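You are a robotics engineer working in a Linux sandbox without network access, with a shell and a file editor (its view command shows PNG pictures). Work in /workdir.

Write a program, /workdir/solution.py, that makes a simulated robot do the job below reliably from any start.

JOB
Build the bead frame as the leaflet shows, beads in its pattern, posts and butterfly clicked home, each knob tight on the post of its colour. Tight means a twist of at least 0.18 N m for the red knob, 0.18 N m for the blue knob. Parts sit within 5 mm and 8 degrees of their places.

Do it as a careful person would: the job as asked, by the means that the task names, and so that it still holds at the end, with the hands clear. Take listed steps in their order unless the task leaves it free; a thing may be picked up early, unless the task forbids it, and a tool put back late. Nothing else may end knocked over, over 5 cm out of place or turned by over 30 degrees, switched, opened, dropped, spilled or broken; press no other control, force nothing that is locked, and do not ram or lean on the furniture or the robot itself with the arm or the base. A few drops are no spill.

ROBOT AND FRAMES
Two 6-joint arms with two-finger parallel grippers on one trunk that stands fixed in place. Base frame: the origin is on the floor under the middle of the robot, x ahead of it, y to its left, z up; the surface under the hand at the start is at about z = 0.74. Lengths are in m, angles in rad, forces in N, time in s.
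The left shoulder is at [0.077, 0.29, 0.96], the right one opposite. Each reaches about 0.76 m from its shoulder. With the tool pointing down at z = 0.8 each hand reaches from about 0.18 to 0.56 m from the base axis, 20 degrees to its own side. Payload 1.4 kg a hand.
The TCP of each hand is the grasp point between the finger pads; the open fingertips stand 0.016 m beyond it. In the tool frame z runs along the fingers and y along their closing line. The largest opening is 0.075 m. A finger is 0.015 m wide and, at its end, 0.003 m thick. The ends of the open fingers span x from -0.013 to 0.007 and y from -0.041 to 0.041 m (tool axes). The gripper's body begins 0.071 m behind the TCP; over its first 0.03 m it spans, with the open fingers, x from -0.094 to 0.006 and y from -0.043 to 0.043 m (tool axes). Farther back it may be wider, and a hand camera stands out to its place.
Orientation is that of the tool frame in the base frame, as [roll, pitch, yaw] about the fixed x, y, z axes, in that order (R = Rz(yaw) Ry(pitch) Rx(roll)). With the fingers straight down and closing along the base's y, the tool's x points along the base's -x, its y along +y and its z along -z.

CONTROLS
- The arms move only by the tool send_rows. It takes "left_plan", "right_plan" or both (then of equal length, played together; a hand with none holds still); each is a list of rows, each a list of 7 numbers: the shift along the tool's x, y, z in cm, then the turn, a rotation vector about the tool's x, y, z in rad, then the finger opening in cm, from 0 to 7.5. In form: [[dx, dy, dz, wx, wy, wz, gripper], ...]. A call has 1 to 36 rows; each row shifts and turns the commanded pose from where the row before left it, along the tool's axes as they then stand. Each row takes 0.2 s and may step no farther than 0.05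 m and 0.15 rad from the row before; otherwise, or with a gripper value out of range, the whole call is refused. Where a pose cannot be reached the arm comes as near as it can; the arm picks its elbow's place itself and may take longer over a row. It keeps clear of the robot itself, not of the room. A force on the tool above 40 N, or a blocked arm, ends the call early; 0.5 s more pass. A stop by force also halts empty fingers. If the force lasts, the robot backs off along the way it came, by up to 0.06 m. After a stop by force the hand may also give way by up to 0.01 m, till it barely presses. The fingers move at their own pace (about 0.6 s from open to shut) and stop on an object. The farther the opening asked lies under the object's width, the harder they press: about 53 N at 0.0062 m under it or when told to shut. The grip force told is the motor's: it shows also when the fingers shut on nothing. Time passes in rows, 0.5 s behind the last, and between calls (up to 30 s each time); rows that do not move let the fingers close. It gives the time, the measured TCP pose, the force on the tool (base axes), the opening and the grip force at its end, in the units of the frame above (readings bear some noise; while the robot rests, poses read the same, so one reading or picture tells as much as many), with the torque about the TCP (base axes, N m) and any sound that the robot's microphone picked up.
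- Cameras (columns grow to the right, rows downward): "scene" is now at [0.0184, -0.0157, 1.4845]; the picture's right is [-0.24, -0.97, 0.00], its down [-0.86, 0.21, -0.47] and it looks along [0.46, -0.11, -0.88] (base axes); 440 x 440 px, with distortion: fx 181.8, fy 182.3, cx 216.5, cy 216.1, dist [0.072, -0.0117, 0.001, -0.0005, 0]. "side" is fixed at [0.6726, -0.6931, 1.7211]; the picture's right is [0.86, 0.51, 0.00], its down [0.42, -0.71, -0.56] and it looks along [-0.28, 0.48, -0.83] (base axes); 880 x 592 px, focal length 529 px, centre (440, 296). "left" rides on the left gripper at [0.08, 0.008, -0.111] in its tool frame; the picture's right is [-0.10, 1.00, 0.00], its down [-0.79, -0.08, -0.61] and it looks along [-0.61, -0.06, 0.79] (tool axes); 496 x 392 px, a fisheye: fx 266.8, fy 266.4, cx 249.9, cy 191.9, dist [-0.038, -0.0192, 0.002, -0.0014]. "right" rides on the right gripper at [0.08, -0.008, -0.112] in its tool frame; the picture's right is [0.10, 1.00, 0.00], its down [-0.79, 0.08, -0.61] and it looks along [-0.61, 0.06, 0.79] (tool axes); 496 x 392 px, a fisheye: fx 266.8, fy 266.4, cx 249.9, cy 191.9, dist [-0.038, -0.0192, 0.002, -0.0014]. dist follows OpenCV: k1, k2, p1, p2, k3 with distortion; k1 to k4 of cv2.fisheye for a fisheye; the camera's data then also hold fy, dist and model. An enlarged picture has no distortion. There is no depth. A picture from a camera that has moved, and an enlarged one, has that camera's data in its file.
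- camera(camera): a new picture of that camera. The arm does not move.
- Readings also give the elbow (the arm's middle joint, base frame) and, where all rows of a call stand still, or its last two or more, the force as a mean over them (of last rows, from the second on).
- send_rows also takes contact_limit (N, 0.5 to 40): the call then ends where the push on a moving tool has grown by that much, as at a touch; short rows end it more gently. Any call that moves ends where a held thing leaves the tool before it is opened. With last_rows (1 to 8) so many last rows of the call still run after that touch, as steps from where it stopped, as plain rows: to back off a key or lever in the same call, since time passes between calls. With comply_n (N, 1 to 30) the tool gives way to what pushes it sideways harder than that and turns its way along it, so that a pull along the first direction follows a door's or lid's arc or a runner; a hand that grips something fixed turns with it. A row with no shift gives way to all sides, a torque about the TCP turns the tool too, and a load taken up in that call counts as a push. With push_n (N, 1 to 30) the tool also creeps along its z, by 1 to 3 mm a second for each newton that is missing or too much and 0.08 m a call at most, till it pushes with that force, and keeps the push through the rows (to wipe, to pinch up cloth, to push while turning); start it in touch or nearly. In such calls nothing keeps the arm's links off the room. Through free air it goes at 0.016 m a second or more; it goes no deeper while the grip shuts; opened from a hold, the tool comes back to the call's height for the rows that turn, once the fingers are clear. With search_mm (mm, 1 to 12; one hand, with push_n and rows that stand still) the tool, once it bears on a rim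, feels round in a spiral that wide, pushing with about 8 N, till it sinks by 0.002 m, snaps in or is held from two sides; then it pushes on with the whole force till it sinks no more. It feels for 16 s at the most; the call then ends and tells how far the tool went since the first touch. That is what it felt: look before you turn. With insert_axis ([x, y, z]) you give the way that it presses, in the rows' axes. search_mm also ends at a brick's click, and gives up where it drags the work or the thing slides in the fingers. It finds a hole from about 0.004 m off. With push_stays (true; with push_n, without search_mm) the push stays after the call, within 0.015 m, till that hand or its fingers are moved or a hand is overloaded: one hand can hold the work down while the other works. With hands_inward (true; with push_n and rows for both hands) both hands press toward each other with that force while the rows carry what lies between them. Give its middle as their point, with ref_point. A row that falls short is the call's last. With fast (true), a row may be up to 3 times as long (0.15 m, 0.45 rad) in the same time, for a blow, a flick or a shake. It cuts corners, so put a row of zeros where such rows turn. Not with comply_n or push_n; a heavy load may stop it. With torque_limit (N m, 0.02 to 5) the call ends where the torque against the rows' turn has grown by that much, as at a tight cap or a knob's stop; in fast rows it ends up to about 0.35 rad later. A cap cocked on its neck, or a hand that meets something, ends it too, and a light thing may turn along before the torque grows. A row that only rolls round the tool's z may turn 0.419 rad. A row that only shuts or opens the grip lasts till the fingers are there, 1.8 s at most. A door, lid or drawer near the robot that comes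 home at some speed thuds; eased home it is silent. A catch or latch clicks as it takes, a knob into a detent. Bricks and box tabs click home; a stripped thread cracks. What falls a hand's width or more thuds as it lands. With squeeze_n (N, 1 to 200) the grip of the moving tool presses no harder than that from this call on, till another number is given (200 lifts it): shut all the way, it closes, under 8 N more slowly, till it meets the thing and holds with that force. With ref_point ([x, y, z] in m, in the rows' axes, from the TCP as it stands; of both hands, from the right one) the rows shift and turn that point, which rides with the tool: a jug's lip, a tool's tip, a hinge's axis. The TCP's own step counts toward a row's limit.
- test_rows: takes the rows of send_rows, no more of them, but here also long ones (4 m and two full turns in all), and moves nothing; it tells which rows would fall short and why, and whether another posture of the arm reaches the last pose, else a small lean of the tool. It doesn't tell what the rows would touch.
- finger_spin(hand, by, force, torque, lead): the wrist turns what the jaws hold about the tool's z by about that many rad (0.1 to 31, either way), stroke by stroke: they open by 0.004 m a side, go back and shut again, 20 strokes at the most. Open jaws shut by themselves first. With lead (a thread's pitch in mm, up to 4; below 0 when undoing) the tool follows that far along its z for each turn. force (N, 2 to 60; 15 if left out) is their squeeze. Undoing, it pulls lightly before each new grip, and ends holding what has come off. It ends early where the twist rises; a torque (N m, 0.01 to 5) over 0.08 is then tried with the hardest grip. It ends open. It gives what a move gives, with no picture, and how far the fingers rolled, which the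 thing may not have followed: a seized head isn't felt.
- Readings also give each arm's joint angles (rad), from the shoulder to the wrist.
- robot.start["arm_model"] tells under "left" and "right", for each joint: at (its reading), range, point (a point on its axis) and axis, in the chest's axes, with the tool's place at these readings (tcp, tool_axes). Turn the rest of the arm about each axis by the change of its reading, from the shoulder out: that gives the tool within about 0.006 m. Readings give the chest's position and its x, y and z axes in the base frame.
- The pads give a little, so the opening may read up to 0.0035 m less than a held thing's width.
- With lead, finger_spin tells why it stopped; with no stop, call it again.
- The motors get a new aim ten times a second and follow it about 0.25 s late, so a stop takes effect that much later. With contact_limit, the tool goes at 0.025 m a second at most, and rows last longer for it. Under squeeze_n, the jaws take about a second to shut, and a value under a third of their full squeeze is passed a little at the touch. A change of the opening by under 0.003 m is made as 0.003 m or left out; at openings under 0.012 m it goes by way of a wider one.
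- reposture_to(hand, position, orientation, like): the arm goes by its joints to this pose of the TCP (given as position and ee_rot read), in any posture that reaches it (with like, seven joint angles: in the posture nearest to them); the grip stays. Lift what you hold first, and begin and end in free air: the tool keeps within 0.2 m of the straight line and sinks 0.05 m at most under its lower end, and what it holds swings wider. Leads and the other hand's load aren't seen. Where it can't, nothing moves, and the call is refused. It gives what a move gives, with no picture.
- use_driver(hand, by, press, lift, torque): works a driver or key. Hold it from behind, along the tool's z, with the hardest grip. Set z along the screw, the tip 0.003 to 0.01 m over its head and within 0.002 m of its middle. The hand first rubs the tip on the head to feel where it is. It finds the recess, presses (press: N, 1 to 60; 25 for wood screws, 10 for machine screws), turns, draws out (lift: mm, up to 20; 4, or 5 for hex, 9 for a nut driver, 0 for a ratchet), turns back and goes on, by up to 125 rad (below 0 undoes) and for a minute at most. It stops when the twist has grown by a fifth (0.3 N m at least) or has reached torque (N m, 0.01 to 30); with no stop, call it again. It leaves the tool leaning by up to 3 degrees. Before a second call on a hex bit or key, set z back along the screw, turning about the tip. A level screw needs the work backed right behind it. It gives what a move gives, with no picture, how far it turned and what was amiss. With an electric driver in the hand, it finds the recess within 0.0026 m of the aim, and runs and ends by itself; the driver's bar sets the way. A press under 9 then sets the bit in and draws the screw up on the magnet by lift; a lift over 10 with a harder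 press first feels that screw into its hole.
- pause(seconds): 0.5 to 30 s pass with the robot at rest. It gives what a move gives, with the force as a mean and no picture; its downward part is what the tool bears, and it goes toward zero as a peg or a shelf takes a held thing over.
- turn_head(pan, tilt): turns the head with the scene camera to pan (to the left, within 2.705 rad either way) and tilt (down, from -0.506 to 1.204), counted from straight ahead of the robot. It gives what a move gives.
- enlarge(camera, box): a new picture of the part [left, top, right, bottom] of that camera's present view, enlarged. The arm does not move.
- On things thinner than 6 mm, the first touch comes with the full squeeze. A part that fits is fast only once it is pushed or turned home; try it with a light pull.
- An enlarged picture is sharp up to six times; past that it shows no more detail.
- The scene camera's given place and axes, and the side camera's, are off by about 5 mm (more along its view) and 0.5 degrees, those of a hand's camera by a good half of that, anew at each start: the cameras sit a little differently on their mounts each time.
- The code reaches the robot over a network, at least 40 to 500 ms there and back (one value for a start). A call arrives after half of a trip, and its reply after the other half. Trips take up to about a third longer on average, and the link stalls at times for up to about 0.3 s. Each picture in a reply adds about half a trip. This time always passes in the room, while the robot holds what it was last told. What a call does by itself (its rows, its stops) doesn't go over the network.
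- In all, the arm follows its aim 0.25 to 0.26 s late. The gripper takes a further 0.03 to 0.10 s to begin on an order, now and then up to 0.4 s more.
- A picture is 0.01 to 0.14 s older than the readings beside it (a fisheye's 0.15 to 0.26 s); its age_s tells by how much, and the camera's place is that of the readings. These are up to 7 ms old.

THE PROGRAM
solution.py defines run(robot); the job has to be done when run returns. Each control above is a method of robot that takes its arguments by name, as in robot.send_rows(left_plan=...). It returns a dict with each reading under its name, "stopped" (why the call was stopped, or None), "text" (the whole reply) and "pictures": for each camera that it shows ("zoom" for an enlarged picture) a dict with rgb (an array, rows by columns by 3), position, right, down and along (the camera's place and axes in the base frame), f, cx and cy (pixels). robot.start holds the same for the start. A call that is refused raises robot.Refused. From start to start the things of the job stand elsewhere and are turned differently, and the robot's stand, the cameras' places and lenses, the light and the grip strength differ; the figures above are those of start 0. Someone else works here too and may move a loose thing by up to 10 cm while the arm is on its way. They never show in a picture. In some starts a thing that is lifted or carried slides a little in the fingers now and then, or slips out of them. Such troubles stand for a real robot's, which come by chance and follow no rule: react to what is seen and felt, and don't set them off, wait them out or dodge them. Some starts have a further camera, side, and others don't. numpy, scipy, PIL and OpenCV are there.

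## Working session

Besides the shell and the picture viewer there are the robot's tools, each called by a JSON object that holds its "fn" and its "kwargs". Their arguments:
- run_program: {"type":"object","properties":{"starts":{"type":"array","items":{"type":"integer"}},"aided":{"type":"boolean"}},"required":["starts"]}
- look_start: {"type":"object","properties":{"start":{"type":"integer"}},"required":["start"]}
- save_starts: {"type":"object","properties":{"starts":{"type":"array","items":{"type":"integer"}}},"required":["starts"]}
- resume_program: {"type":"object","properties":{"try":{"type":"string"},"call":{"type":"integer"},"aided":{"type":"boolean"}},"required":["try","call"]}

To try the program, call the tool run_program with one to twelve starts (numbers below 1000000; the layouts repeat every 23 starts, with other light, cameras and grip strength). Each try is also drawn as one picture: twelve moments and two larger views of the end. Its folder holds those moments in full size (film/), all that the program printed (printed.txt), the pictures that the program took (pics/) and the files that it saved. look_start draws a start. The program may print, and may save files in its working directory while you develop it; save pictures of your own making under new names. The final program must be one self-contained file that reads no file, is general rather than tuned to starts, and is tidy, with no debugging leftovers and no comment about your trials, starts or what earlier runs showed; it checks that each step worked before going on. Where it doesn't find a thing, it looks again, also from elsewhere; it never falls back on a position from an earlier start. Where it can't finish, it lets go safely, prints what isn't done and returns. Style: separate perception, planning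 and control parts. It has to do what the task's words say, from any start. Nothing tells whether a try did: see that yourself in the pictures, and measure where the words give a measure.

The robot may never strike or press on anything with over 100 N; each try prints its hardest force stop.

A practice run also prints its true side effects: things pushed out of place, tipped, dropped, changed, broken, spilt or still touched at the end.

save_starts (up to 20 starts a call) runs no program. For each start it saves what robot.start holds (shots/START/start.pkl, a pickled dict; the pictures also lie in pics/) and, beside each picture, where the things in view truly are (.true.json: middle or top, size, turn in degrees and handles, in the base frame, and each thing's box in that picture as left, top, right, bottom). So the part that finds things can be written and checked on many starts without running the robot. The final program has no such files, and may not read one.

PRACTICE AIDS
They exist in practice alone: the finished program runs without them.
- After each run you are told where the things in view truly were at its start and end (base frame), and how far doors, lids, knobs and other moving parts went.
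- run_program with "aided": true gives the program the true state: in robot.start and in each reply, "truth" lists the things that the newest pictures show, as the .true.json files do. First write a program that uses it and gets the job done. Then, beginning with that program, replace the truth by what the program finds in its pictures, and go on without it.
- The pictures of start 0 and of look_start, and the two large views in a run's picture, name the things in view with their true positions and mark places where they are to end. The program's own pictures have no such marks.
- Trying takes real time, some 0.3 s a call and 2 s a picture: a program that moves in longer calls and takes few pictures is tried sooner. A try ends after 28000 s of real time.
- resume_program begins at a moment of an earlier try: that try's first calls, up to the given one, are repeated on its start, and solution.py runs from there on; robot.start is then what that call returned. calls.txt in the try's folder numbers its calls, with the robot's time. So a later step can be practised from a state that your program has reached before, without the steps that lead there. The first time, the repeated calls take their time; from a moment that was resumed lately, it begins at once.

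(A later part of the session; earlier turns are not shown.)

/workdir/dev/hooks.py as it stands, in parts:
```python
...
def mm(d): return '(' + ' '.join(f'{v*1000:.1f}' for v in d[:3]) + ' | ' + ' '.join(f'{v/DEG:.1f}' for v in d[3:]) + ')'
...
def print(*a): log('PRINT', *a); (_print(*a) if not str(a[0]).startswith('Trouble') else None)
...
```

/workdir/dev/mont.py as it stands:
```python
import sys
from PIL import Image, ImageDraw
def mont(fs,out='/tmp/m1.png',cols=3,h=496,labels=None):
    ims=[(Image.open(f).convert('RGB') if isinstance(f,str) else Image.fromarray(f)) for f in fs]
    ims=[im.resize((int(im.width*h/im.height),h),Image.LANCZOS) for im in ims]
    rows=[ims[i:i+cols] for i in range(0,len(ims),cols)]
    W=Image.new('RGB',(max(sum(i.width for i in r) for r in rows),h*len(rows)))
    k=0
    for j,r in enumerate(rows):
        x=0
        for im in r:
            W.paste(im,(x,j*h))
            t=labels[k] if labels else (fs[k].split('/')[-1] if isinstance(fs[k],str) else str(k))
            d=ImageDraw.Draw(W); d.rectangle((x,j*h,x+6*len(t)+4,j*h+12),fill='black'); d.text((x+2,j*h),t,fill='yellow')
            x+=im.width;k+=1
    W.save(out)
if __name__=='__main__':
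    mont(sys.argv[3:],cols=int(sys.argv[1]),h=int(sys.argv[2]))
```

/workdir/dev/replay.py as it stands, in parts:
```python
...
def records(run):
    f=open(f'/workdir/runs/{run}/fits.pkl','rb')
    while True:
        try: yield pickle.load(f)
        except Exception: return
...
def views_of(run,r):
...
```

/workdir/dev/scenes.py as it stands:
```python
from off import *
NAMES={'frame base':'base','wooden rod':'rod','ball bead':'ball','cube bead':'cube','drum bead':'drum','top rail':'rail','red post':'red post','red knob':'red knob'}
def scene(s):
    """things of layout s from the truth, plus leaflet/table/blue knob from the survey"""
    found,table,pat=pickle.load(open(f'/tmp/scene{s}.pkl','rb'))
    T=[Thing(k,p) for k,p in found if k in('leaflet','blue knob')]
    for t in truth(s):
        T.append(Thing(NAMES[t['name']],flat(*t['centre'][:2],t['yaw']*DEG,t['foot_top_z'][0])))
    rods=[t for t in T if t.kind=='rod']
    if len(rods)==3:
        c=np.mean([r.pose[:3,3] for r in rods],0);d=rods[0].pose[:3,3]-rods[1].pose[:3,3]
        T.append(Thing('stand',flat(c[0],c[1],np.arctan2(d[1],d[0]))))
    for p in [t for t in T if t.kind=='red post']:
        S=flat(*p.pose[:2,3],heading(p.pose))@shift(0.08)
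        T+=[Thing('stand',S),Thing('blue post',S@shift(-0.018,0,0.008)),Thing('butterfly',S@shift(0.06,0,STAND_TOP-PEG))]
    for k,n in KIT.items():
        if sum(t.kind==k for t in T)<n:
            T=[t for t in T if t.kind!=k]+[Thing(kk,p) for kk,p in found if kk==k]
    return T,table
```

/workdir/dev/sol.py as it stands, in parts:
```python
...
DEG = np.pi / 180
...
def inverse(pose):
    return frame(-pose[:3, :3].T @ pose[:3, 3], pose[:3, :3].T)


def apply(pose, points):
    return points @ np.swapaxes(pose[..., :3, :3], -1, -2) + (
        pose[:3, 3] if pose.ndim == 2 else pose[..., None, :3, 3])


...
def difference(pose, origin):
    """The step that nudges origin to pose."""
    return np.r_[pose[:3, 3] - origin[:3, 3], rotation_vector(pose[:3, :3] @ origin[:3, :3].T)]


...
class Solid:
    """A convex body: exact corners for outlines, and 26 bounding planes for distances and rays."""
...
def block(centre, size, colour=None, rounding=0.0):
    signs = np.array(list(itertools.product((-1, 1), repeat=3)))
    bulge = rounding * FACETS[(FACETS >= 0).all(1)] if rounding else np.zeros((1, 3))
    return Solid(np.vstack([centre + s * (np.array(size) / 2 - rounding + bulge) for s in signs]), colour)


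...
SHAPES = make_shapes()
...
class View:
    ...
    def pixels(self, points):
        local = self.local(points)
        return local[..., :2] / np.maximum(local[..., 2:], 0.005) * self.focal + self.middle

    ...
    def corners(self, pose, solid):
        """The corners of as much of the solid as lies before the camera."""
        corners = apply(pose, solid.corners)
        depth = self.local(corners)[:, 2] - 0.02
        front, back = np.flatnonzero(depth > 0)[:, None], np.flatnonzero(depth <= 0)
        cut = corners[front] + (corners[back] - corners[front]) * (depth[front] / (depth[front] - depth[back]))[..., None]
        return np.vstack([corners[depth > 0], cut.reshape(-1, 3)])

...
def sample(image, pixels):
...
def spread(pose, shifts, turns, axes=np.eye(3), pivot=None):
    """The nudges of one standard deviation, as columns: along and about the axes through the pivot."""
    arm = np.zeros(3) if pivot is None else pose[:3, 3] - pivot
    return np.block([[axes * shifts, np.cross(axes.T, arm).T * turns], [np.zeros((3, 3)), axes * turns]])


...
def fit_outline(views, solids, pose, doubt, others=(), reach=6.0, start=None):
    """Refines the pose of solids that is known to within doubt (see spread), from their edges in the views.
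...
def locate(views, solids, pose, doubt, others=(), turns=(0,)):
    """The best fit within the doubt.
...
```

```bash
cd /workdir/dev && cat mock.py; ls
```

```text
"""kinematic mock of the whole job: mock.py [-e SEED] [-j JITTER] [-v] layouts"""
from scenes import *
import sol,argparse,traceback,builtins
ap=argparse.ArgumentParser();ap.add_argument('-e',type=int,default=0);ap.add_argument('-j',type=float,default=0);ap.add_argument('-v',action='store_true')
ap.add_argument('-q',action='store_true');ap.add_argument('-r',action='store_true');ap.add_argument('-d',default='');ap.add_argument('-4',dest='j4',type=float);ap.add_argument('L',nargs='*',type=int);A=ap.parse_args()
PAT=[['ball','cube','drum'],['drum','ball','cube'],['cube','drum','ball']]
START=pickle.load(open('/workdir/shots/0/start.pkl','rb'));OUT=[];sol.log=lambda *a:None;sol.mm=lambda d:'';sol.traceback=traceback
class R:
    start=START
    class Refused(Exception): pass
def say(*a):
    s=' '.join(map(str,a));OUT.append('!'+s.replace('Trouble: ',''))
sol.print=say
def send(s,commands,**o):
    s.command=s.reading=commands[-1];s.width=s.opening if s.opening else getattr(s,'next_width',0)
    if s.load: s.load.thing.pose=s.pose@s.load.pose
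    return {'stopped':None,s.hand+'_moment':[0,0,1]}
Arm.send=send
def seen(w,name,solids,pose,others):
    if name=='scene': return 99
    c=w.cameras;cam=c.pose(name);P=apply(pose,np.vstack([s.bounds for s in solids]));ray=unit(unit(P-cam[:3,3]).mean(0))
    half=np.clip(np.arccos((unit(P-cam[:3,3])@ray).min())*.8+.014/np.linalg.norm(P.mean(0)-cam[:3,3]),42/267,196/267)
    x=unit(np.cross(cam[:3,1],ray));ax=np.c_[x,np.cross(ray,x),ray]
    v=View(np.zeros((496,496,3)),248/np.tan(half),(248,248),frame(cam[:3,3],ax),c.blinds(name));o=outline(v,[(pose,s) for s in solids],others+v.blinds)[0]
    return int((unit(o-cam[:3,3])@cam[:3,2]>np.cos(60*DEG)).sum()/1.5) if len(o) else 0
def measure(w,name,solids,pose,others,*a,**k):
    n=seen(w,name,solids,pose,others)
    k=next((k for k,s in SHAPES.items() if solids[0] is s.solids[0]),'?')
    if n<10 and sys._getframe(2).f_code.co_name!='aim_at_rod': OUT.append(f'(blind {k} {sys._getframe(2).f_code.co_name})')
    return pose if n>=10 else None
Workshop.measure=measure;Workshop.refine=lambda w,name,solids,pose,*a,**k:pose
Workshop.hangs=lambda *a:False;R.pause=lambda **k:None;Workshop.head_views=lambda w,t:[1];Workshop.calibrate=lambda w,n:None
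Workshop.look_again=lambda w:[w.park(a) for a in w.arms.values()]
def desc(p):
    t0=p.thing.pose@p.grasp;return f"{p.thing.kind.split()[-1][:4]}:{p.hand[0].upper()}{np.degrees(np.arccos(-t0[2,2])):.0f}"
_take=Workshop.take
def take(w,p): w.arms[p.hand].next_width=p.width-.0015;OUT.append(desc(p));return _take(w,p)
Workshop.take=take
_put=Workshop.put_down
def put(w,a,p): OUT.append(f'~({p[0,3]:.2f},{p[1,3]:.2f},{lean(p)/DEG:.0f})');return _put(w,a,p)
Workshop.put_down=put
_dn=Workshop.draw_nearer
def dn(w,t):
    for a in w.arms.values(): a.next_width=a.next_width if a.load else 0
    OUT.append(f'DRAG {t.kind} r{reaches(w.models,t.centre).min():.3f}');return _dn(w,t)
Workshop.draw_nearer=dn
def bear(w,aim,height,force=5): aim.arm.glide(aim.tool(max(height,aim.step.short)))
Job.bear_down=bear;Job.click_home=Workshop.make_sure=lambda *a:True;Job.reclaim=lambda *a:None
def screw(w,arm,step):
    for _ in range(2): w.grip_knob(arm,step.part);T=stroke(arm.model,step.part,arm.pose,-1);arm.glide(*T[::2])
    if len(T)<40: OUT.append(f'!short stroke {len(T)}')
    arm.fingers(.05);w.back_away(arm,.03);step.part.seat=step.seat;w.set_base(w.base.pose)
Job.screw_tight=screw
_go=Workshop.go
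def go(w,arm,j):
    t=time.time();_go(w,arm,j)
    if time.time()-t>5: OUT.append(f'(slow path {time.time()-t:.0f})')
Workshop.go=go
def drop(w,kind,rng):
    """lays a loose part of this kind down somewhere near its way"""
    t=w.loose(kind)[0];fl=Floor(w.others(t),w.table)
    for _ in range(500):
        u=rng.uniform();p=flat(*(u*t.centre[:2]+(1-u)*w.base.pose[:2,3]+rng.normal(size=2)*.04),rng.uniform(0,7))@t.shape.rests[rng.integers(len(t.shape.rests)>1,len(t.shape.rests))]
        r,e=fl.room(t.shape,p[None])
        if r.min()>.006 and e[0]>0: t.pose=p;OUT.append(f'DROP {kind} {t.centre[:2].round(2)} {lean(p)/DEG:.0f}');return
def mock(s):
    OUT.clear();rng=np.random.default_rng([s,A.e]);w=Job(R);t0=time.time()
    for h,a in w.arms.items():
        e=ArmModel.EXPECTED.copy()
        if A.e: e[:6]=np.clip(rng.normal(size=6),-2,2)*np.array([.3,.3,.4,2.6,1.5,1.8])*DEG
        if A.r: e=next((v[h] for k,v in list(pickle.load(open('/tmp/errs.pkl','rb')).items())[::-1] if k%23==s),e)
        if A.j4 is not None: e[3]=A.j4*DEG
        a.model.set_errors(e);a.reading=a.command=a.model.reading(PARKED.copy())
    def survey():
        w.things,w.table=scene(s);w.pattern=PAT;w.base=w.loose('base')[0]
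        if A.j:
            d=frame(np.r_[rng.normal(size=2)*A.j*(0.5,1),0])
            for t in w.things: t.pose=d@t.pose
            w.table=w.table+d[:2,3]
    w.survey=survey
    if A.q:
        _bb=w.build
        def quick(step):
            if any(step.kind.endswith(k) for k in A.d.split(',')) and len(w.loose(step.kind))==1: return _bb(step)
            t=min(w.loose(step.kind),key=lambda t:-reaches(w.models,t.centre).min());t.seat=step.seat;step.part=t;w.set_base(w.base.pose)
        w.build=quick
    if A.d:
        _b=w.build;todo=A.d.split(',')
        def build(step):
            k=next((k for k in todo if step.kind.endswith(k)),None)
            if k and len(w.loose(step.kind))==1: todo.remove(k);drop(w,step.kind,rng)
            try: _b(step)
            except Trouble:
                if A.q and step.setbacks>-1 and (n:=OUT.count('X'))>=0:
                    OUT.append(str(sys.exc_info()[1])[:40]);OUT.append('X');w.recover()
                    if n%2==1: arm=w.holder();t=arm.load.thing if arm else w.loose(step.kind)[0];[setattr(a,'load',None) for a in w.arms.values()];t.seat=step.seat;w.set_base(w.base.pose);OUT.append('!GAVEUP '+step.kind);return
                raise
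        w.build=build
    ok='OK'
    try: w.do()
    except Trouble: ok='FAILED at '+(w.steps[w.done].kind if w.steps else '')
    if A.v: print(' '.join(OUT))
    odd=[o for o in OUT if o[0] in '!(D'];odd=[f'{o} x{odd.count(o)}' if odd.count(o)>1 else o for o in dict.fromkeys(odd)]
    print(s,ok,[round(m.shift[0]*1000) for m in w.models.values()],f"site({w.base.pose[0,3]:.2f},{w.base.pose[1,3]:.2f},{heading(w.base.pose)/DEG:.0f})",'moves',sum(o[0]=='~' for o in OUT),odd,f'{time.time()-t0:.0f}s',flush=True)
    return w
if __name__=='__main__':
    for s in A.L or range(23): mock(s)
base0.py
cal.py
cal2.py
cal3.py
cal4.py
cal5.py
ck.py
dry.py
e1.py
e2.py
e3.py
e4.py
e5.py
e60.py
e61.py
e62.py
e63.py
e64.py
ed.py
errs.py
exp1.py
exp2.py
exp3.py
exp4.py
exp40.py
exp5.py
exp50.py
exp51.py
exp52.py
geo.py
hooks.py
kin.py
lg.sh
mock.py
mont.py
mosaic.py
off.py
plan_pic.py
plot.py
rect.py
replay.py
scene0.pkl
scene1.pkl
scene10.pkl
scene11.pkl
scene12.pkl
scene13.pkl
scene14.pkl
scene15.pkl
scene16.pkl
scene17.pkl
scene18.pkl
scene19.pkl
scene2.pkl
scene20.pkl
scene21.pkl
scene22.pkl
scene3.pkl
scene4.pkl
scene5.pkl
scene6.pkl
scene7.pkl
scene8.pkl
scene9.pkl
scenes.py
shp.py
slides.py
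sol.py
sv.py
t.py
t10.py
t11.py
t12.py
t13.py
t14.py
t15.py
t16.py
t2.py
t20.py
t21.py
t22.py
t23.py
t24.py
t25.py
t26.py
t27.py
t28.py
t29.py
t3.py
t30.py
t31.py
t32.py
t33.py
t34.py
t35.py
t36.py
t37.py
t38.py
t39.py
t4.py
t40.py
t41.py
t42.py
t43.py
t44.py
t45.py
t46.py
t5.py
t50.py
t51.py
t51b.py
t52.py
t53.py
t54.py
t55.py
t56.py
t57.py
t6.py
t7.py
t8.py
t9.py
tr.sh
vis0.py
wins.py
```

```bash
cd /workdir && for s in 152 154 156 157 159 160 161 167 168; do echo "$s $(awk '/BUILD 17/{c=1} c' runs/047_start$s/log.txt | grep -c LEARNED)"; done; awk '/BUILD 17/{c=1} c' runs/047_start154/log.txt | awk '/hover/{h=1} h' | grep -v "base" | cut -c1-150 | head -90
```

```text
152 0
154 5
156 5
157 0
159 0
160 4
161 1
167 0
168 0
[1541 2038s] hover right butterfly
[1544 2046s]   fit butterfly 1 (0.6 0.3 -1.0 | 0.3 0.0 -0.2) sup 0.97 mer 0.97 n 76
[1547 2046s]   head view (1.8 -0.2 -1.6 | 0.0 0.0 -0.1) 0.99 215.0
[1548 2046s]   fit butterfly 2 (0.1 -1.2 0.6 | -0.5 -0.2 0.3) sup 0.94 mer 0.93 n 103
[1552 2051s]   miss (-1.6 0.8 26.4 | -0.2 -0.0 0.3)
[1556 2053s]   miss (-0.8 0.4 23.4 | 0.2 -0.1 0.1)
[1560 2056s]   miss (0.0 -0.0 22.3 | 0.1 0.0 -0.0)
[1561 2060s]   bear (0.1 -0.5 8.5 | 0.0 0.0 0.0)
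[1562 2062s]   bear (0.1 -0.4 8.4 | 0.0 0.0 0.0)
[1563 2079s]   call send_rows right {'push_n': 8, 'search_mm': 4} F [0.3, -0.9, 11.5] w 0.0129 the right tool went since the first touch: [0.0005, -0.
[1564 2080s]   bear (-1.1 1.6 7.6 | 0.0 0.0 0.0)
[1565 2082s]   bear (-1.1 1.7 7.6 | 0.0 0.0 0.0)
[1565 2082s] LEARNED [-0.5987  5.3003 -5.0964]
[1570 2086s]   fit butterfly 1 (-0.2 1.8 -1.1 | -0.2 0.6 -0.1) sup 0.94 mer 0.94 n 75
[1574 2086s]   head view (1.8 0.0 -1.4 | 0.0 0.0 -0.2) 0.99 215.0
[1575 2086s]   fit butterfly 2 (0.3 -2.4 1.2 | -1.4 0.1 -0.3) sup 0.94 mer 0.92 n 116
[1580 2091s]   miss (-0.6 -0.7 25.9 | -0.3 0.0 0.5)
[1584 2094s]   miss (0.2 0.2 24.5 | 0.2 -0.4 0.4)
[1585 2098s]   bear (0.6 0.3 13.2 | 0.0 0.0 0.0)
[1586 2101s]   bear (0.2 0.5 12.3 | 0.0 0.0 0.0)
[1587 2118s]   call send_rows right {'push_n': 8, 'search_mm': 4} F [-3.3, -5.4, 9.4] w 0.0129 the right tool went since the first touch: [0.0005, -0.
[1588 2120s]   bear (0.1 1.2 12.4 | 0.0 0.0 0.0)
[1588 2120s] LEARNED [-0.7661  6.5371 -6.2803]
[1593 2123s]   fit butterfly 1 (1.0 1.7 -0.8 | 1.0 0.1 -0.2) sup 0.92 mer 0.89 n 90
[1597 2123s]   head view (1.9 0.3 -1.5 | 0.0 -0.0 -0.1) 0.99 215.0
[1598 2123s]   fit butterfly 2 (0.1 -2.0 0.8 | -1.2 -0.1 0.1) sup 0.93 mer 0.91 n 114
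[1603 2129s]   miss (-0.5 -1.4 25.4 | -0.7 0.0 -0.4)
[1606 2131s]   miss (-1.3 0.4 23.5 | -0.1 0.1 -0.1)
[1609 2133s]   miss (-0.6 -0.1 22.2 | -0.0 0.1 -0.1)
[1610 2137s]   bear (-1.5 0.6 14.0 | 0.0 0.0 0.0)
[1611 2140s]   bear (-1.8 0.9 14.1 | 0.0 0.0 0.0)
[1612 2157s]   call send_rows right {'push_n': 8, 'search_mm': 4} F [2.5, 2.0, 13.7] w 0.0129 the right tool went since the first touch: [0.0002, -0.0
[1613 2159s]   bear (-1.7 1.5 14.1 | 0.0 0.0 0.0)
[1613 2159s] LEARNED [-0.6891  5.8978 -5.6708]
[1618 2162s]   fit butterfly 1 (0.4 1.8 -0.9 | 0.9 0.1 0.0) sup 0.92 mer 0.89 n 90
[1622 2162s]   head view (1.9 0.5 -1.4 | 0.0 0.0 -0.1) 0.98 215.0
[1623 2162s]   fit butterfly 2 (0.4 -3.1 1.2 | -0.5 0.0 0.2) sup 0.91 mer 0.89 n 116
[1628 2168s]   miss (0.7 -1.2 25.6 | -1.0 -0.1 -0.1)
[1631 2171s]   miss (0.2 1.1 22.1 | -0.2 -0.3 0.0)
[1634 2173s]   miss (-0.4 -0.2 21.4 | -0.2 -0.2 -0.0)
[1635 2177s]   bear (-0.6 -0.3 14.6 | 0.0 0.0 0.0)
[1636 2179s]   bear (-0.8 -0.0 14.4 | 0.0 0.0 0.0)
[1637 2196s]   call send_rows right {'push_n': 8, 'search_mm': 4} F [1.3, -1.0, 15.1] w 0.0129 the right tool went since the first touch: [0.0003, -0.
[1638 2198s]   bear (-2.4 1.9 13.6 | 0.0 0.0 0.0)
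[1638 2198s] LEARNED [-0.5941  4.9931 -4.7648]
[1643 2202s]   fit butterfly 1 (0.8 3.1 -0.4 | 0.5 -0.1 -0.2) sup 0.93 mer 0.90 n 88
[1646 2202s]   head view (0.2 1.5 -1.5 | -0.0 -0.0 0.1) 0.99 218.0
[1647 2202s]   fit butterfly 2 (0.3 -3.3 1.2 | -0.7 0.0 0.3) sup 0.94 mer 0.93 n 116
[1649 2207s] PRINT Trouble: the butterfly does not go in.
[1649 2207s] recover
[1650 2208s] look_again
[1659 2212s] BUILD 17 butterfly
[1660 2212s]   fit butterfly 1 (0.9 -0.4 -2.7 | -0.1 1.3 -0.3) sup 0.97 mer 0.95 n 80
[1660 2212s] hover right butterfly
[1663 2222s]   fit butterfly 1 (0.5 1.7 0.8 | 1.6 0.4 0.1) sup 0.92 mer 0.89 n 90
[1666 2222s]   head view (1.0 0.8 -1.5 | -0.0 -0.0 -0.0) 1.0 216.0
[1667 2222s]   fit butterfly 2 (0.1 -1.4 0.4 | -0.7 -0.1 0.1) sup 0.93 mer 0.93 n 115
[1672 2227s]   miss (1.5 -2.2 26.3 | -0.5 0.2 0.0)
[1676 2230s]   miss (0.1 -0.8 23.0 | -0.3 -0.0 0.3)
[1680 2232s]   miss (0.0 -0.0 22.6 | -0.2 -0.1 0.3)
[1681 2237s]   bear (0.7 0.2 9.0 | 0.0 0.0 0.0)
[1682 2238s]   bear (0.7 0.2 9.0 | 0.0 0.0 0.0)
[1683 2255s]   call send_rows right {'push_n': 8, 'search_mm': 4} F [2.3, 1.2, 12.3] w 0.0129 the right tool went since the first touch: [0.0005, -0.0
[1684 2257s]   bear (1.2 0.0 8.3 | 0.0 0.0 0.0)
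[1684 2257s] LEARNED [-0.6777  4.9147 -4.523 ]
[1689 2260s]   fit butterfly 1 (0.5 1.7 -1.4 | 0.8 0.0 -0.0) sup 0.92 mer 0.90 n 89
[1693 2260s]   head view (1.9 0.2 -1.3 | 0.0 -0.0 -0.1) 1.0 215.0
[1694 2260s]   fit butterfly 2 (0.6 -0.3 0.4 | 0.9 -0.7 0.1) sup 0.92 mer 0.91 n 103
[1699 2266s]   miss (0.6 -2.0 24.0 | -0.8 -0.0 0.2)
[1703 2269s]   miss (0.5 -1.4 24.4 | -0.3 -0.2 -0.1)
[1707 2271s]   miss (-0.4 -0.4 24.0 | -0.1 -0.1 -0.1)
[1708 2276s]   bear (0.5 -1.0 3.8 | 0.0 0.0 0.0)
[1709 2278s]   bear (0.4 -0.8 3.3 | 0.0 0.0 0.0)
[1711 2281s]   click 9 (-0.4 -0.2 -1.0 | -0.1 -0.0 0.0)
[1713 2284s]   click 13 (-0.8 -0.4 -1.7 | -0.2 0.2 0.0)
[1715 2287s]   click 17 (-1.8 -1.2 -2.7 | -0.5 0.4 0.1)
[1716 2289s]   call send_rows right {} F [0.4, 0.5, 18.6] w 0.0129 heard: snap
[1717 2290s]   click 21 (-2.5 -2.8 -6.1 | -0.9 0.7 0.0)
[1725 2297s]   fit butterfly 1 (0.0 0.7 -1.2 | -0.0 -0.1 0.9) sup 0.94 mer 0.93 n 109
[1725 2297s] RESULT butterfly (0.0 0.7 -1.2 | 0.0 0.0 0.0)
[1725 2297s] CHECKPOINT built 18
[1725 2297s] empty_hand
[1726 2305s] PRINT The bead frame is built.
[1726 2305s] real 2770 cpu 201
```

```bash
cd /workdir && for s in 152 156 157 159 160 161 167 168; do echo "== $s"; awk '/BUILD 17/{c=1} c' runs/047_start$s/log.txt | grep "plan\|bear\|LEARN\|click\|RESULT\|snap" | sed 's/ | 0.0 0.0 0.0//; s/call send_rows//' | cut -d']' -f2- | cut -c1-70 | tr '\n' ';' | cut -c1-900; echo; done; ls runs/047_start154/*15[4-6]*; cd dev; python3 mont.py 2 480 ../runs/047_start154/f1548_butterfly.jpg ../runs/047_start154/r1559_base.jpg
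```

```text
== 152
   plan right butterfly [ 0.533 -0.464  0.788] slant 25 cost 0.4 to [0;   bear (0.9 1.9 1.9);   bear (0.6 2.3 -0.9);   bear (0.8 2.3 -1.1);   click 9 (0.2 -0.2 -1.2 | -0.3 0.1 0.0);   click 13 (0.1 -0.4 -1.7 | -0.3 -0.0 0.1);   click 17 (0.3 -0.7 -2.3 | -0.6 0.0 -0.0);    right {'push_n': 21} F [0.9, 1.5, 20.2] w 0.0129 heard: snap;   click 21 (-0.5 -1.1 -3.9 | -0.7 0.0 0.1); RESULT butterfly (0.1 0.3 -1.7);

== 156
   plan right butterfly [ 0.597 -0.431  0.788] slant 25 cost 0.4 to [0;   bear (-0.8 -0.2 7.8);   bear (-0.8 -0.1 7.7);   bear (-0.6 -0.2 7.6); LEARNED [-0.3365  6.0251 -5.8145];   bear (0.9 -0.1 14.4);   bear (0.6 0.2 14.5);   bear (-0.4 1.7 13.7); LEARNED [-0.2822  5.0724 -4.8404];   bear (-0.4 0.6 13.6);   bear (-0.0 0.6 13.5);   bear (-0.8 1.9 13.4); LEARNED [-0.2814  5.0584 -4.8265];   bear (-0.3 0.6 13.3);   bear (0.0 0.3 12.7);   bear (-0.6 1.4 12.7); LEARNED [-0.3231  5.861  -5.618 ];   bear (-0.6 0.7 8.1);   bear (-0.6 0.7 8.1);   bear (0.3 0.6 7.2);   bear (0.3 0.7 7.5); LEARNED [-0.3788  5.4585 -5.3913];   bear (-0.2 -0.6 12.6);   bear (-0.3 -0.6 12.5);    right {'push_n': 8, 'search_mm': 4} F [-0.6, -0.2, 1.7] w 0.0129 t;   bear (-2.0 -0.9 4.0);   bear (-1.9 -1.2 3.0);   click 9 (-0.5 -0.3 -0.9 | -0.2 -0.1 0.0);   click 13 (-0.5 -0.6 -1.2 | -0.5 -0.0 -0.0);    right {'push_n'

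== 157
   plan right butterfly [ 0.488 -0.498  0.788] slant 20 cost 0.3 to [ ;   bear (0.4 1.3 -1.1);   bear (0.3 1.3 -1.2);   click 9 (-0.1 -0.5 -1.3 | -0.1 -0.1 -0.4);   click 13 (-0.6 -0.9 -2.2 | -0.2 0.0 -0.4);    right {'push_n': 17} F [-0.3, -0.1, 16.3] w 0.013 heard: snap;   click 17 (-1.8 -1.2 -3.9 | -0.2 0.0 -0.3); RESULT butterfly (-0.1 0.2 -1.7);

== 159
   plan right butterfly [ 0.572 -0.558  0.788] slant 30 cost 1.6 to [0;   bear (0.7 0.2 8.9);   bear (0.8 0.2 8.8);    right {'push_n': 8, 'search_mm': 4} F [-0.7, 1.1, 2.3] w 0.0637 th;   bear (1.9 -1.5 -0.1);   click 9 (-0.8 0.1 -0.8 | -0.2 0.1 0.1);   click 13 (-1.1 -0.2 -1.6 | -0.1 0.4 0.3);   click 17 (-1.6 -0.2 -2.5 | -0.2 0.7 0.3);    right {} F [-1.4, 0.0, 20.4] w 0.0637 heard: snap;   click 21 (-2.3 -1.1 -4.9 | -0.5 1.0 0.3); RESULT butterfly (-1.3 -1.4 0.7);

== 160
   plan right butterfly [ 0.606 -0.567  0.788] slant 40 cost 2.0 to [ ;   plan right butterfly [ 0.362 -0.458  0.771] slant 20 cost 0.6 to [0;   bear (0.4 -0.3 8.2);   bear (0.4 -0.3 7.8);   bear (0.1 -0.2 7.1); LEARNED [-0.0037  5.259  -5.691 ];   bear (-1.0 -0.1 13.4);   bear (-1.0 0.1 13.0);   bear (-2.1 1.2 12.9); LEARNED [ 0.0036  5.724  -6.2049];   bear (-0.2 0.2 14.4);   bear (-0.5 0.5 14.2);   bear (-1.3 2.0 14.4); LEARNED [-0.0064  5.1186 -5.5222];   bear (-0.9 -0.4 14.0);   bear (-0.6 -0.5 13.9);   bear (-1.9 1.0 12.9); LEARNED [-0.0075  4.7709 -5.1396];   bear (0.6 1.9 -0.4);   bear (0.4 2.1 -1.6);   bear (0.7 1.8 -1.7);   click 9 (-0.5 -0.3 -1.8 | -0.1 -0.5 0.1);   click 13 (0.8 -1.2 -2.5 | -0.4 -0.4 -0.2);    right {'push_n': 17} F [-3.5, -2.1, 16.0] w 0.0129 heard: snap;   click 17 (0.3 -1.0 -4.0 | -0.6 -0.3 -0.1); RESULT butterfly (0.3 0.6 -1.4);

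== 161
   plan right butterfly [ 0.498 -0.591  0.788] slant 25 cost 0.5 to [0;   bear (1.4 0.3 8.5);   bear (1.4 0.3 8.5);   bear (1.7 0.5 8.0); LEARNED [ 1.6983  5.063  -5.0388];   bear (-0.3 -0.1 3.7);   bear (-0.3 -0.1 3.8);   click 9 (0.4 -1.0 -0.7 | -0.0 -0.0 -0.0);   click 13 (0.3 -1.2 -1.5 | -0.4 0.0 -0.1);   click 17 (-0.5 -1.0 -1.8 | -0.4 0.0 0.0);    right {} F [-1.5, 0.8, 18.7] w 0.013 heard: snap;   click 21 (0.0 -2.7 -3.6 | -0.4 0.0 -0.1); RESULT butterfly (-0.2 0.4 -0.2);

== 167
   plan right butterfly [ 0.616 -0.474  0.788] slant 30 cost 1.6 to [0;   bear (0.5 -0.2 9.5);   bear (-0.0 0.1 9.4);    right {'push_n': 8, 'search_mm': 4} F [-1.2, -0.7, 3.6] w 0.0634 t;   bear (1.4 0.2 -0.0);   bear (1.4 0.2 -0.0);   click 9 (-1.3 0.4 -1.3 | -0.2 0.0 0.1);   click 13 (-1.1 0.1 -1.9 | -0.4 0.4 0.2);    right {'push_n': 17} F [-2.8, -2.7, 15.8] w 0.0634 heard: snap;   click 17 (-2.1 -1.0 -4.3 | -0.5 0.8 0.1); RESULT butterfly (-1.0 -0.2 0.4);

== 168
   plan right butterfly [ 0.518 -0.509  0.788] slant 5 cost 1.0 to [ 0;   bear (-0.5 1.6 0.1);   bear (-0.4 1.8 -0.1);   click 9 (-0.4 -0.9 -1.0 | -0.1 0.0 -0.1);   click 13 (-0.7 -0.9 -2.0 | -0.2 -0.2 -0.1);   click 17 (-1.1 -1.9 -2.3 | -0.2 0.0 -0.4);    right {} F [-1.6, -0.1, 16.6] w 0.0129 heard: snap;   click 21 (-1.2 -1.5 -4.1 | -0.3 0.3 -0.3); RESULT butterfly (0.7 1.5 1.6);

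runs/047_start154/f0156_ball.jpg
runs/047_start154/f1540_stand.jpg
runs/047_start154/f1541_butterfly.jpg
runs/047_start154/f1544_butterfly.jpg
runs/047_start154/f1545_base.jpg
runs/047_start154/f1548_butterfly.jpg
runs/047_start154/r1546_base.jpg
runs/047_start154/r1552_base.jpg
runs/047_start154/r1556_base.jpg
runs/047_start154/r1560_base.jpgTraceback (most recent call last):
  File "/workdir/dev/mont.py", line 18, in <module>
    mont(sys.argv[3:],cols=int(sys.argv[1]),h=int(sys.argv[2]))
    ~~~~^^^^^^^^^^^^^^^^^^^^^^^^^^^^^^^^^^^^^^^^^^^^^^^^^^^^^^^
  File "/workdir/dev/mont.py", line 4, in mont
    ims=[(Image.open(f).convert('RGB') if isinstance(f,str) else Image.fromarray(f)) for f in fs]
          ~~~~~~~~~~^^^
    fp = builtins.open(filename, "rb")
FileNotFoundError: [Errno 2] No such file or directory: '../runs/047_start154/r1559_base.jpg'
```

```bash
cd /workdir/dev && python3 mont.py 2 480 ../runs/047_start154/f1548_butterfly.jpg ../runs/047_start154/r1560_base.jpg ../runs/047_start156/$(ls ../runs/047_start156 | grep 'f13.._butterfly' | tail -3 | head -1) ../runs/047_start167/$(ls ../runs/047_start167 | grep '^f.*_butterfly' | tail -2 | head -1)
```

```text
(no output)
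```

View /tmp/m1.png

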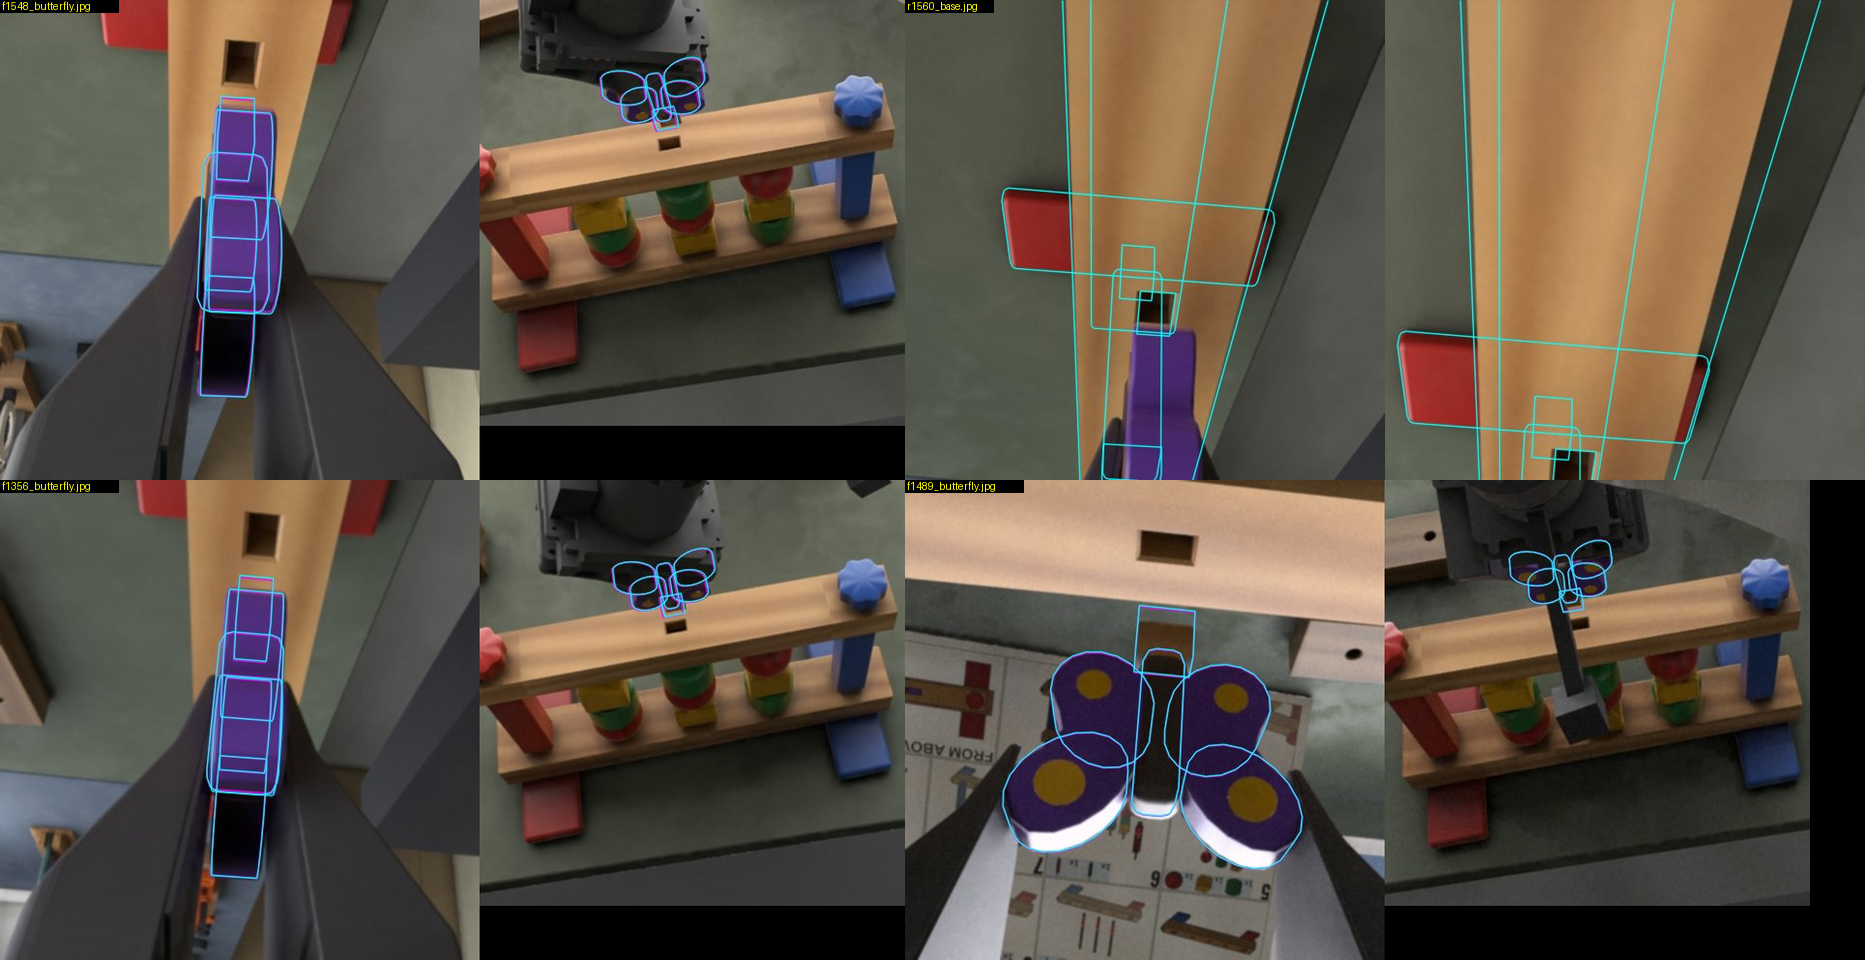

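```bash
cd /workdir/dev && cat > t58.py <<'EOF'
from replay import *
ims=[]
for run in ('047_start167','047_start159'):
    rs=[r for r in records(run) if r['kind']=='butterfly' and len(r['views'])==2]
    r=rs[-1];v=views_of(run,r)[0];p=r['fit']
    side=np.sign((v.eye-p[:3,3])@p[:3,1])
    xs=np.linspace(-.015,.015,601);zs=np.linspace(.025,-.005,601)
    P=apply(p,np.array([(x,side*.004,z) for z in zs for x in xs]))
    im=np.ascontiguousarray(np.clip(sample(v.rgb,v.pixels(P).reshape(601,601,2))*1.5,0,255).astype(np.uint8))
    for k in range(-4,25,2):
        y=int((25-k)*20);cv2.line(im,(0,y),(40,y),(0,255,255));cv2.putText(im,str(k),(42,y+4),0,.45,(0,255,255))
    for k in range(-14,15,2):
        x=int((k+15)*20);cv2.line(im,(x,580),(x,600),(0,255,255));cv2.putText(im,str(k),(x-8,575),0,.4,(0,255,255))
    ims.append(im)
mont(ims,cols=2,h=600)
EOF
PYTHONPATH=.:$PYTHONPATH python3 t58.py
```

```text
(no output)
```

View /tmp/m1.png

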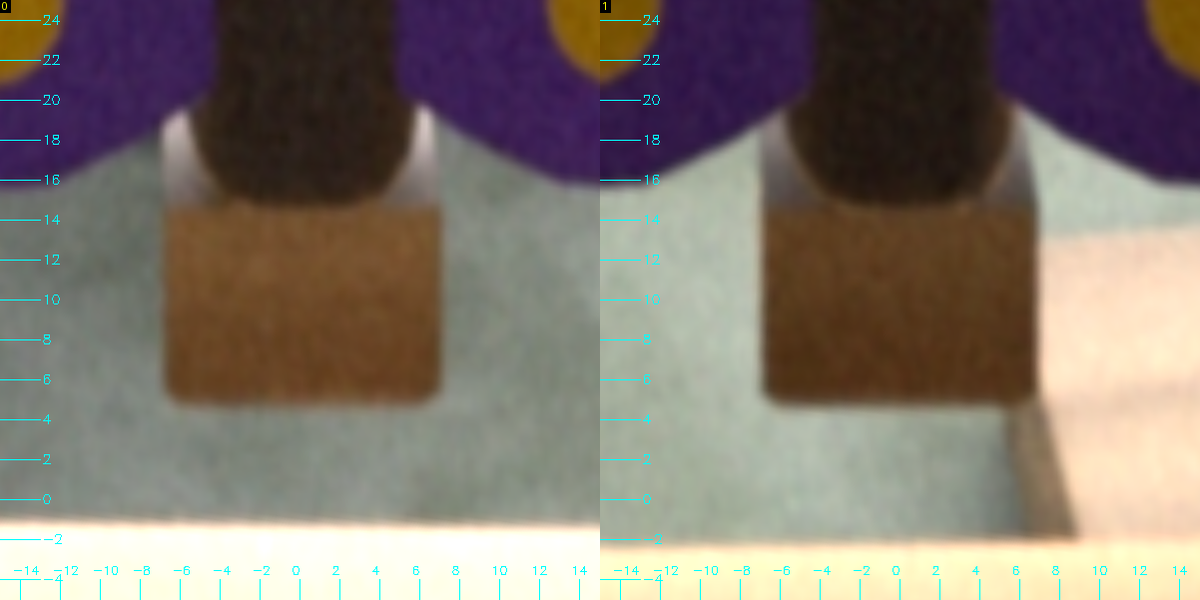

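```bash
cd /workdir/dev && cat > t59.py <<'EOF'
from replay import *
import sol
def fly(th,dz=0.0):
    def wing(middle, long, short, slope, side):
        angles = np.arange(20) * np.pi / 10
        rim = middle + (long * np.cos(angles) + 1j * short * np.sin(angles)) * np.exp(1j * slope * DEG)
        return Solid([(side * p.real, y, 0.014 + p.imag) for p in rim for y in (-th/2, th/2)], "purple")
    ovals = [(0.0193 + 0.0373j, 0.0148, 0.0104, 43), (0.0136 + 0.0149j, 0.0131, 0.0112, -52)]
    return [wing(*o,s) for o in ovals for s in (-1,1)]+[block(Z * (0.014 + 0.0195), (0.010, 0.015, 0.039), None, 0.003), block(Z * 0.009, (0.014, 0.008, 0.010))]
for s in (152,154,156,157,160,161,168,159,167):
    run=f'047_start{s}'
    rs=[r for r in records(run) if r['kind']=='butterfly' and len(r['views'])==2]
    r=rs[0];vs=views_of(run,r);others=[(p,Solid(*s)) for p,s in r['others']]
    rail=next(p for p,so in others if abs(np.ptp(so.corners[:,0])-.316)<1e-3)
    load=[(r['fit'],so) for so in fly(.0108)]
    f=fit_outline([vs[1]],SHAPES['rail'].details,rail,spread(rail,[.003]*3,[.003]*3),[o for o in others if not np.allclose(o[0],rail)]+load)
    out=[s,'rail in head',mm(difference(f.pose,rail)),round(f.support,2)]
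    vs[1].pose=rail@inverse(f.pose)@vs[1].pose
    for th,play in ((.0108,.001),(.0108,.0003),(.010,.001),(.0116,.001)):
        vs[1].play=play
        g=locate(vs,fly(th),r['fit'],r['doubt']*2,others)
        out+=[f'{th*1e3:.1f}/{play*1e3:.1f}',(np.round((g.pose-r['fit'])[:3,3]*1000,1)).tolist(),round(g.merit,2)]
    for th in (.010,.0108,.0116):
        g=locate(vs[:1],fly(th),r['fit'],r['doubt']*2,others)
        out+=[f'hand{th*1e3:.1f}',(np.round((g.pose-r['fit'])[1:3,3]*1000,1)).tolist()]
    print(*out)
EOF
PYTHONPATH=.:$PYTHONPATH python3 t59.py
```

```text
152 rail in head (-0.9 0.5 0.9 | 0.0 -0.0 -0.1) 0.78 10.8/1.0 [0.1, -1.3, 0.6] 0.92 10.8/0.3 [0.1, -2.7, 1.3] 0.92 10.0/1.0 [0.3, -2.1, 0.7] 0.74 11.6/1.0 [-0.0, -1.2, 0.8] 0.99 hand10.0 [2.7, -1.6] hand10.8 [1.0, -0.5] hand11.6 [2.5, -0.7]
154 rail in head (-0.5 0.5 -1.0 | 0.0 -0.0 -0.0) 0.8 10.8/1.0 [0.2, -1.0, 0.5] 0.95 10.8/0.3 [0.2, -2.9, 1.2] 0.95 10.0/1.0 [0.3, -2.1, 0.5] 0.93 11.6/1.0 [-0.5, -1.5, 0.8] 0.93 hand10.0 [2.7, -1.5] hand10.8 [1.2, -0.6] hand11.6 [0.9, -0.5]
156 rail in head (-1.3 1.1 1.0 | -0.0 -0.0 -0.0) 0.78 10.8/1.0 [0.1, -2.5, 1.1] 0.93 10.8/0.3 [0.1, -2.5, 1.1] 0.93 10.0/1.0 [0.1, -1.9, 0.5] 0.61 11.6/1.0 [0.4, -1.2, 0.8] 0.95 hand10.0 [-1.9, 0.5] hand10.8 [1.1, -0.5] hand11.6 [-0.3, 0.4]
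157 rail in head (0.3 0.9 0.2 | 0.1 -0.0 -0.1) 0.77 10.8/1.0 [0.0, -0.8, 0.4] 0.97 10.8/0.3 [-0.0, -2.9, 1.3] 0.88 10.0/1.0 [-0.0, -2.9, 0.8] 0.64 11.6/1.0 [0.3, -2.0, 1.3] 0.95 hand10.0 [-1.8, 0.3] hand10.8 [0.8, -0.5] hand11.6 [0.9, -0.1]
160 rail in head (-0.5 -0.2 0.1 | 0.0 -0.0 -0.0) 0.81 10.8/1.0 [0.0, -1.6, 0.7] 0.95 10.8/0.3 [0.1, -2.4, 1.1] 0.94 10.0/1.0 [0.1, -0.8, 0.0] 0.95 11.6/1.0 [0.2, -1.7, 0.7] 0.99 hand10.0 [3.6, -2.2] hand10.8 [1.4, -0.8] hand11.6 [1.6, -0.9]Traceback (most recent call last):
  File "/workdir/dev/t59.py", line 13, in <module>
    r=rs[0];vs=views_of(run,r);others=[(p,Solid(*s)) for p,s in r['others']]
      ~~^^^
IndexError: list index out of range
```

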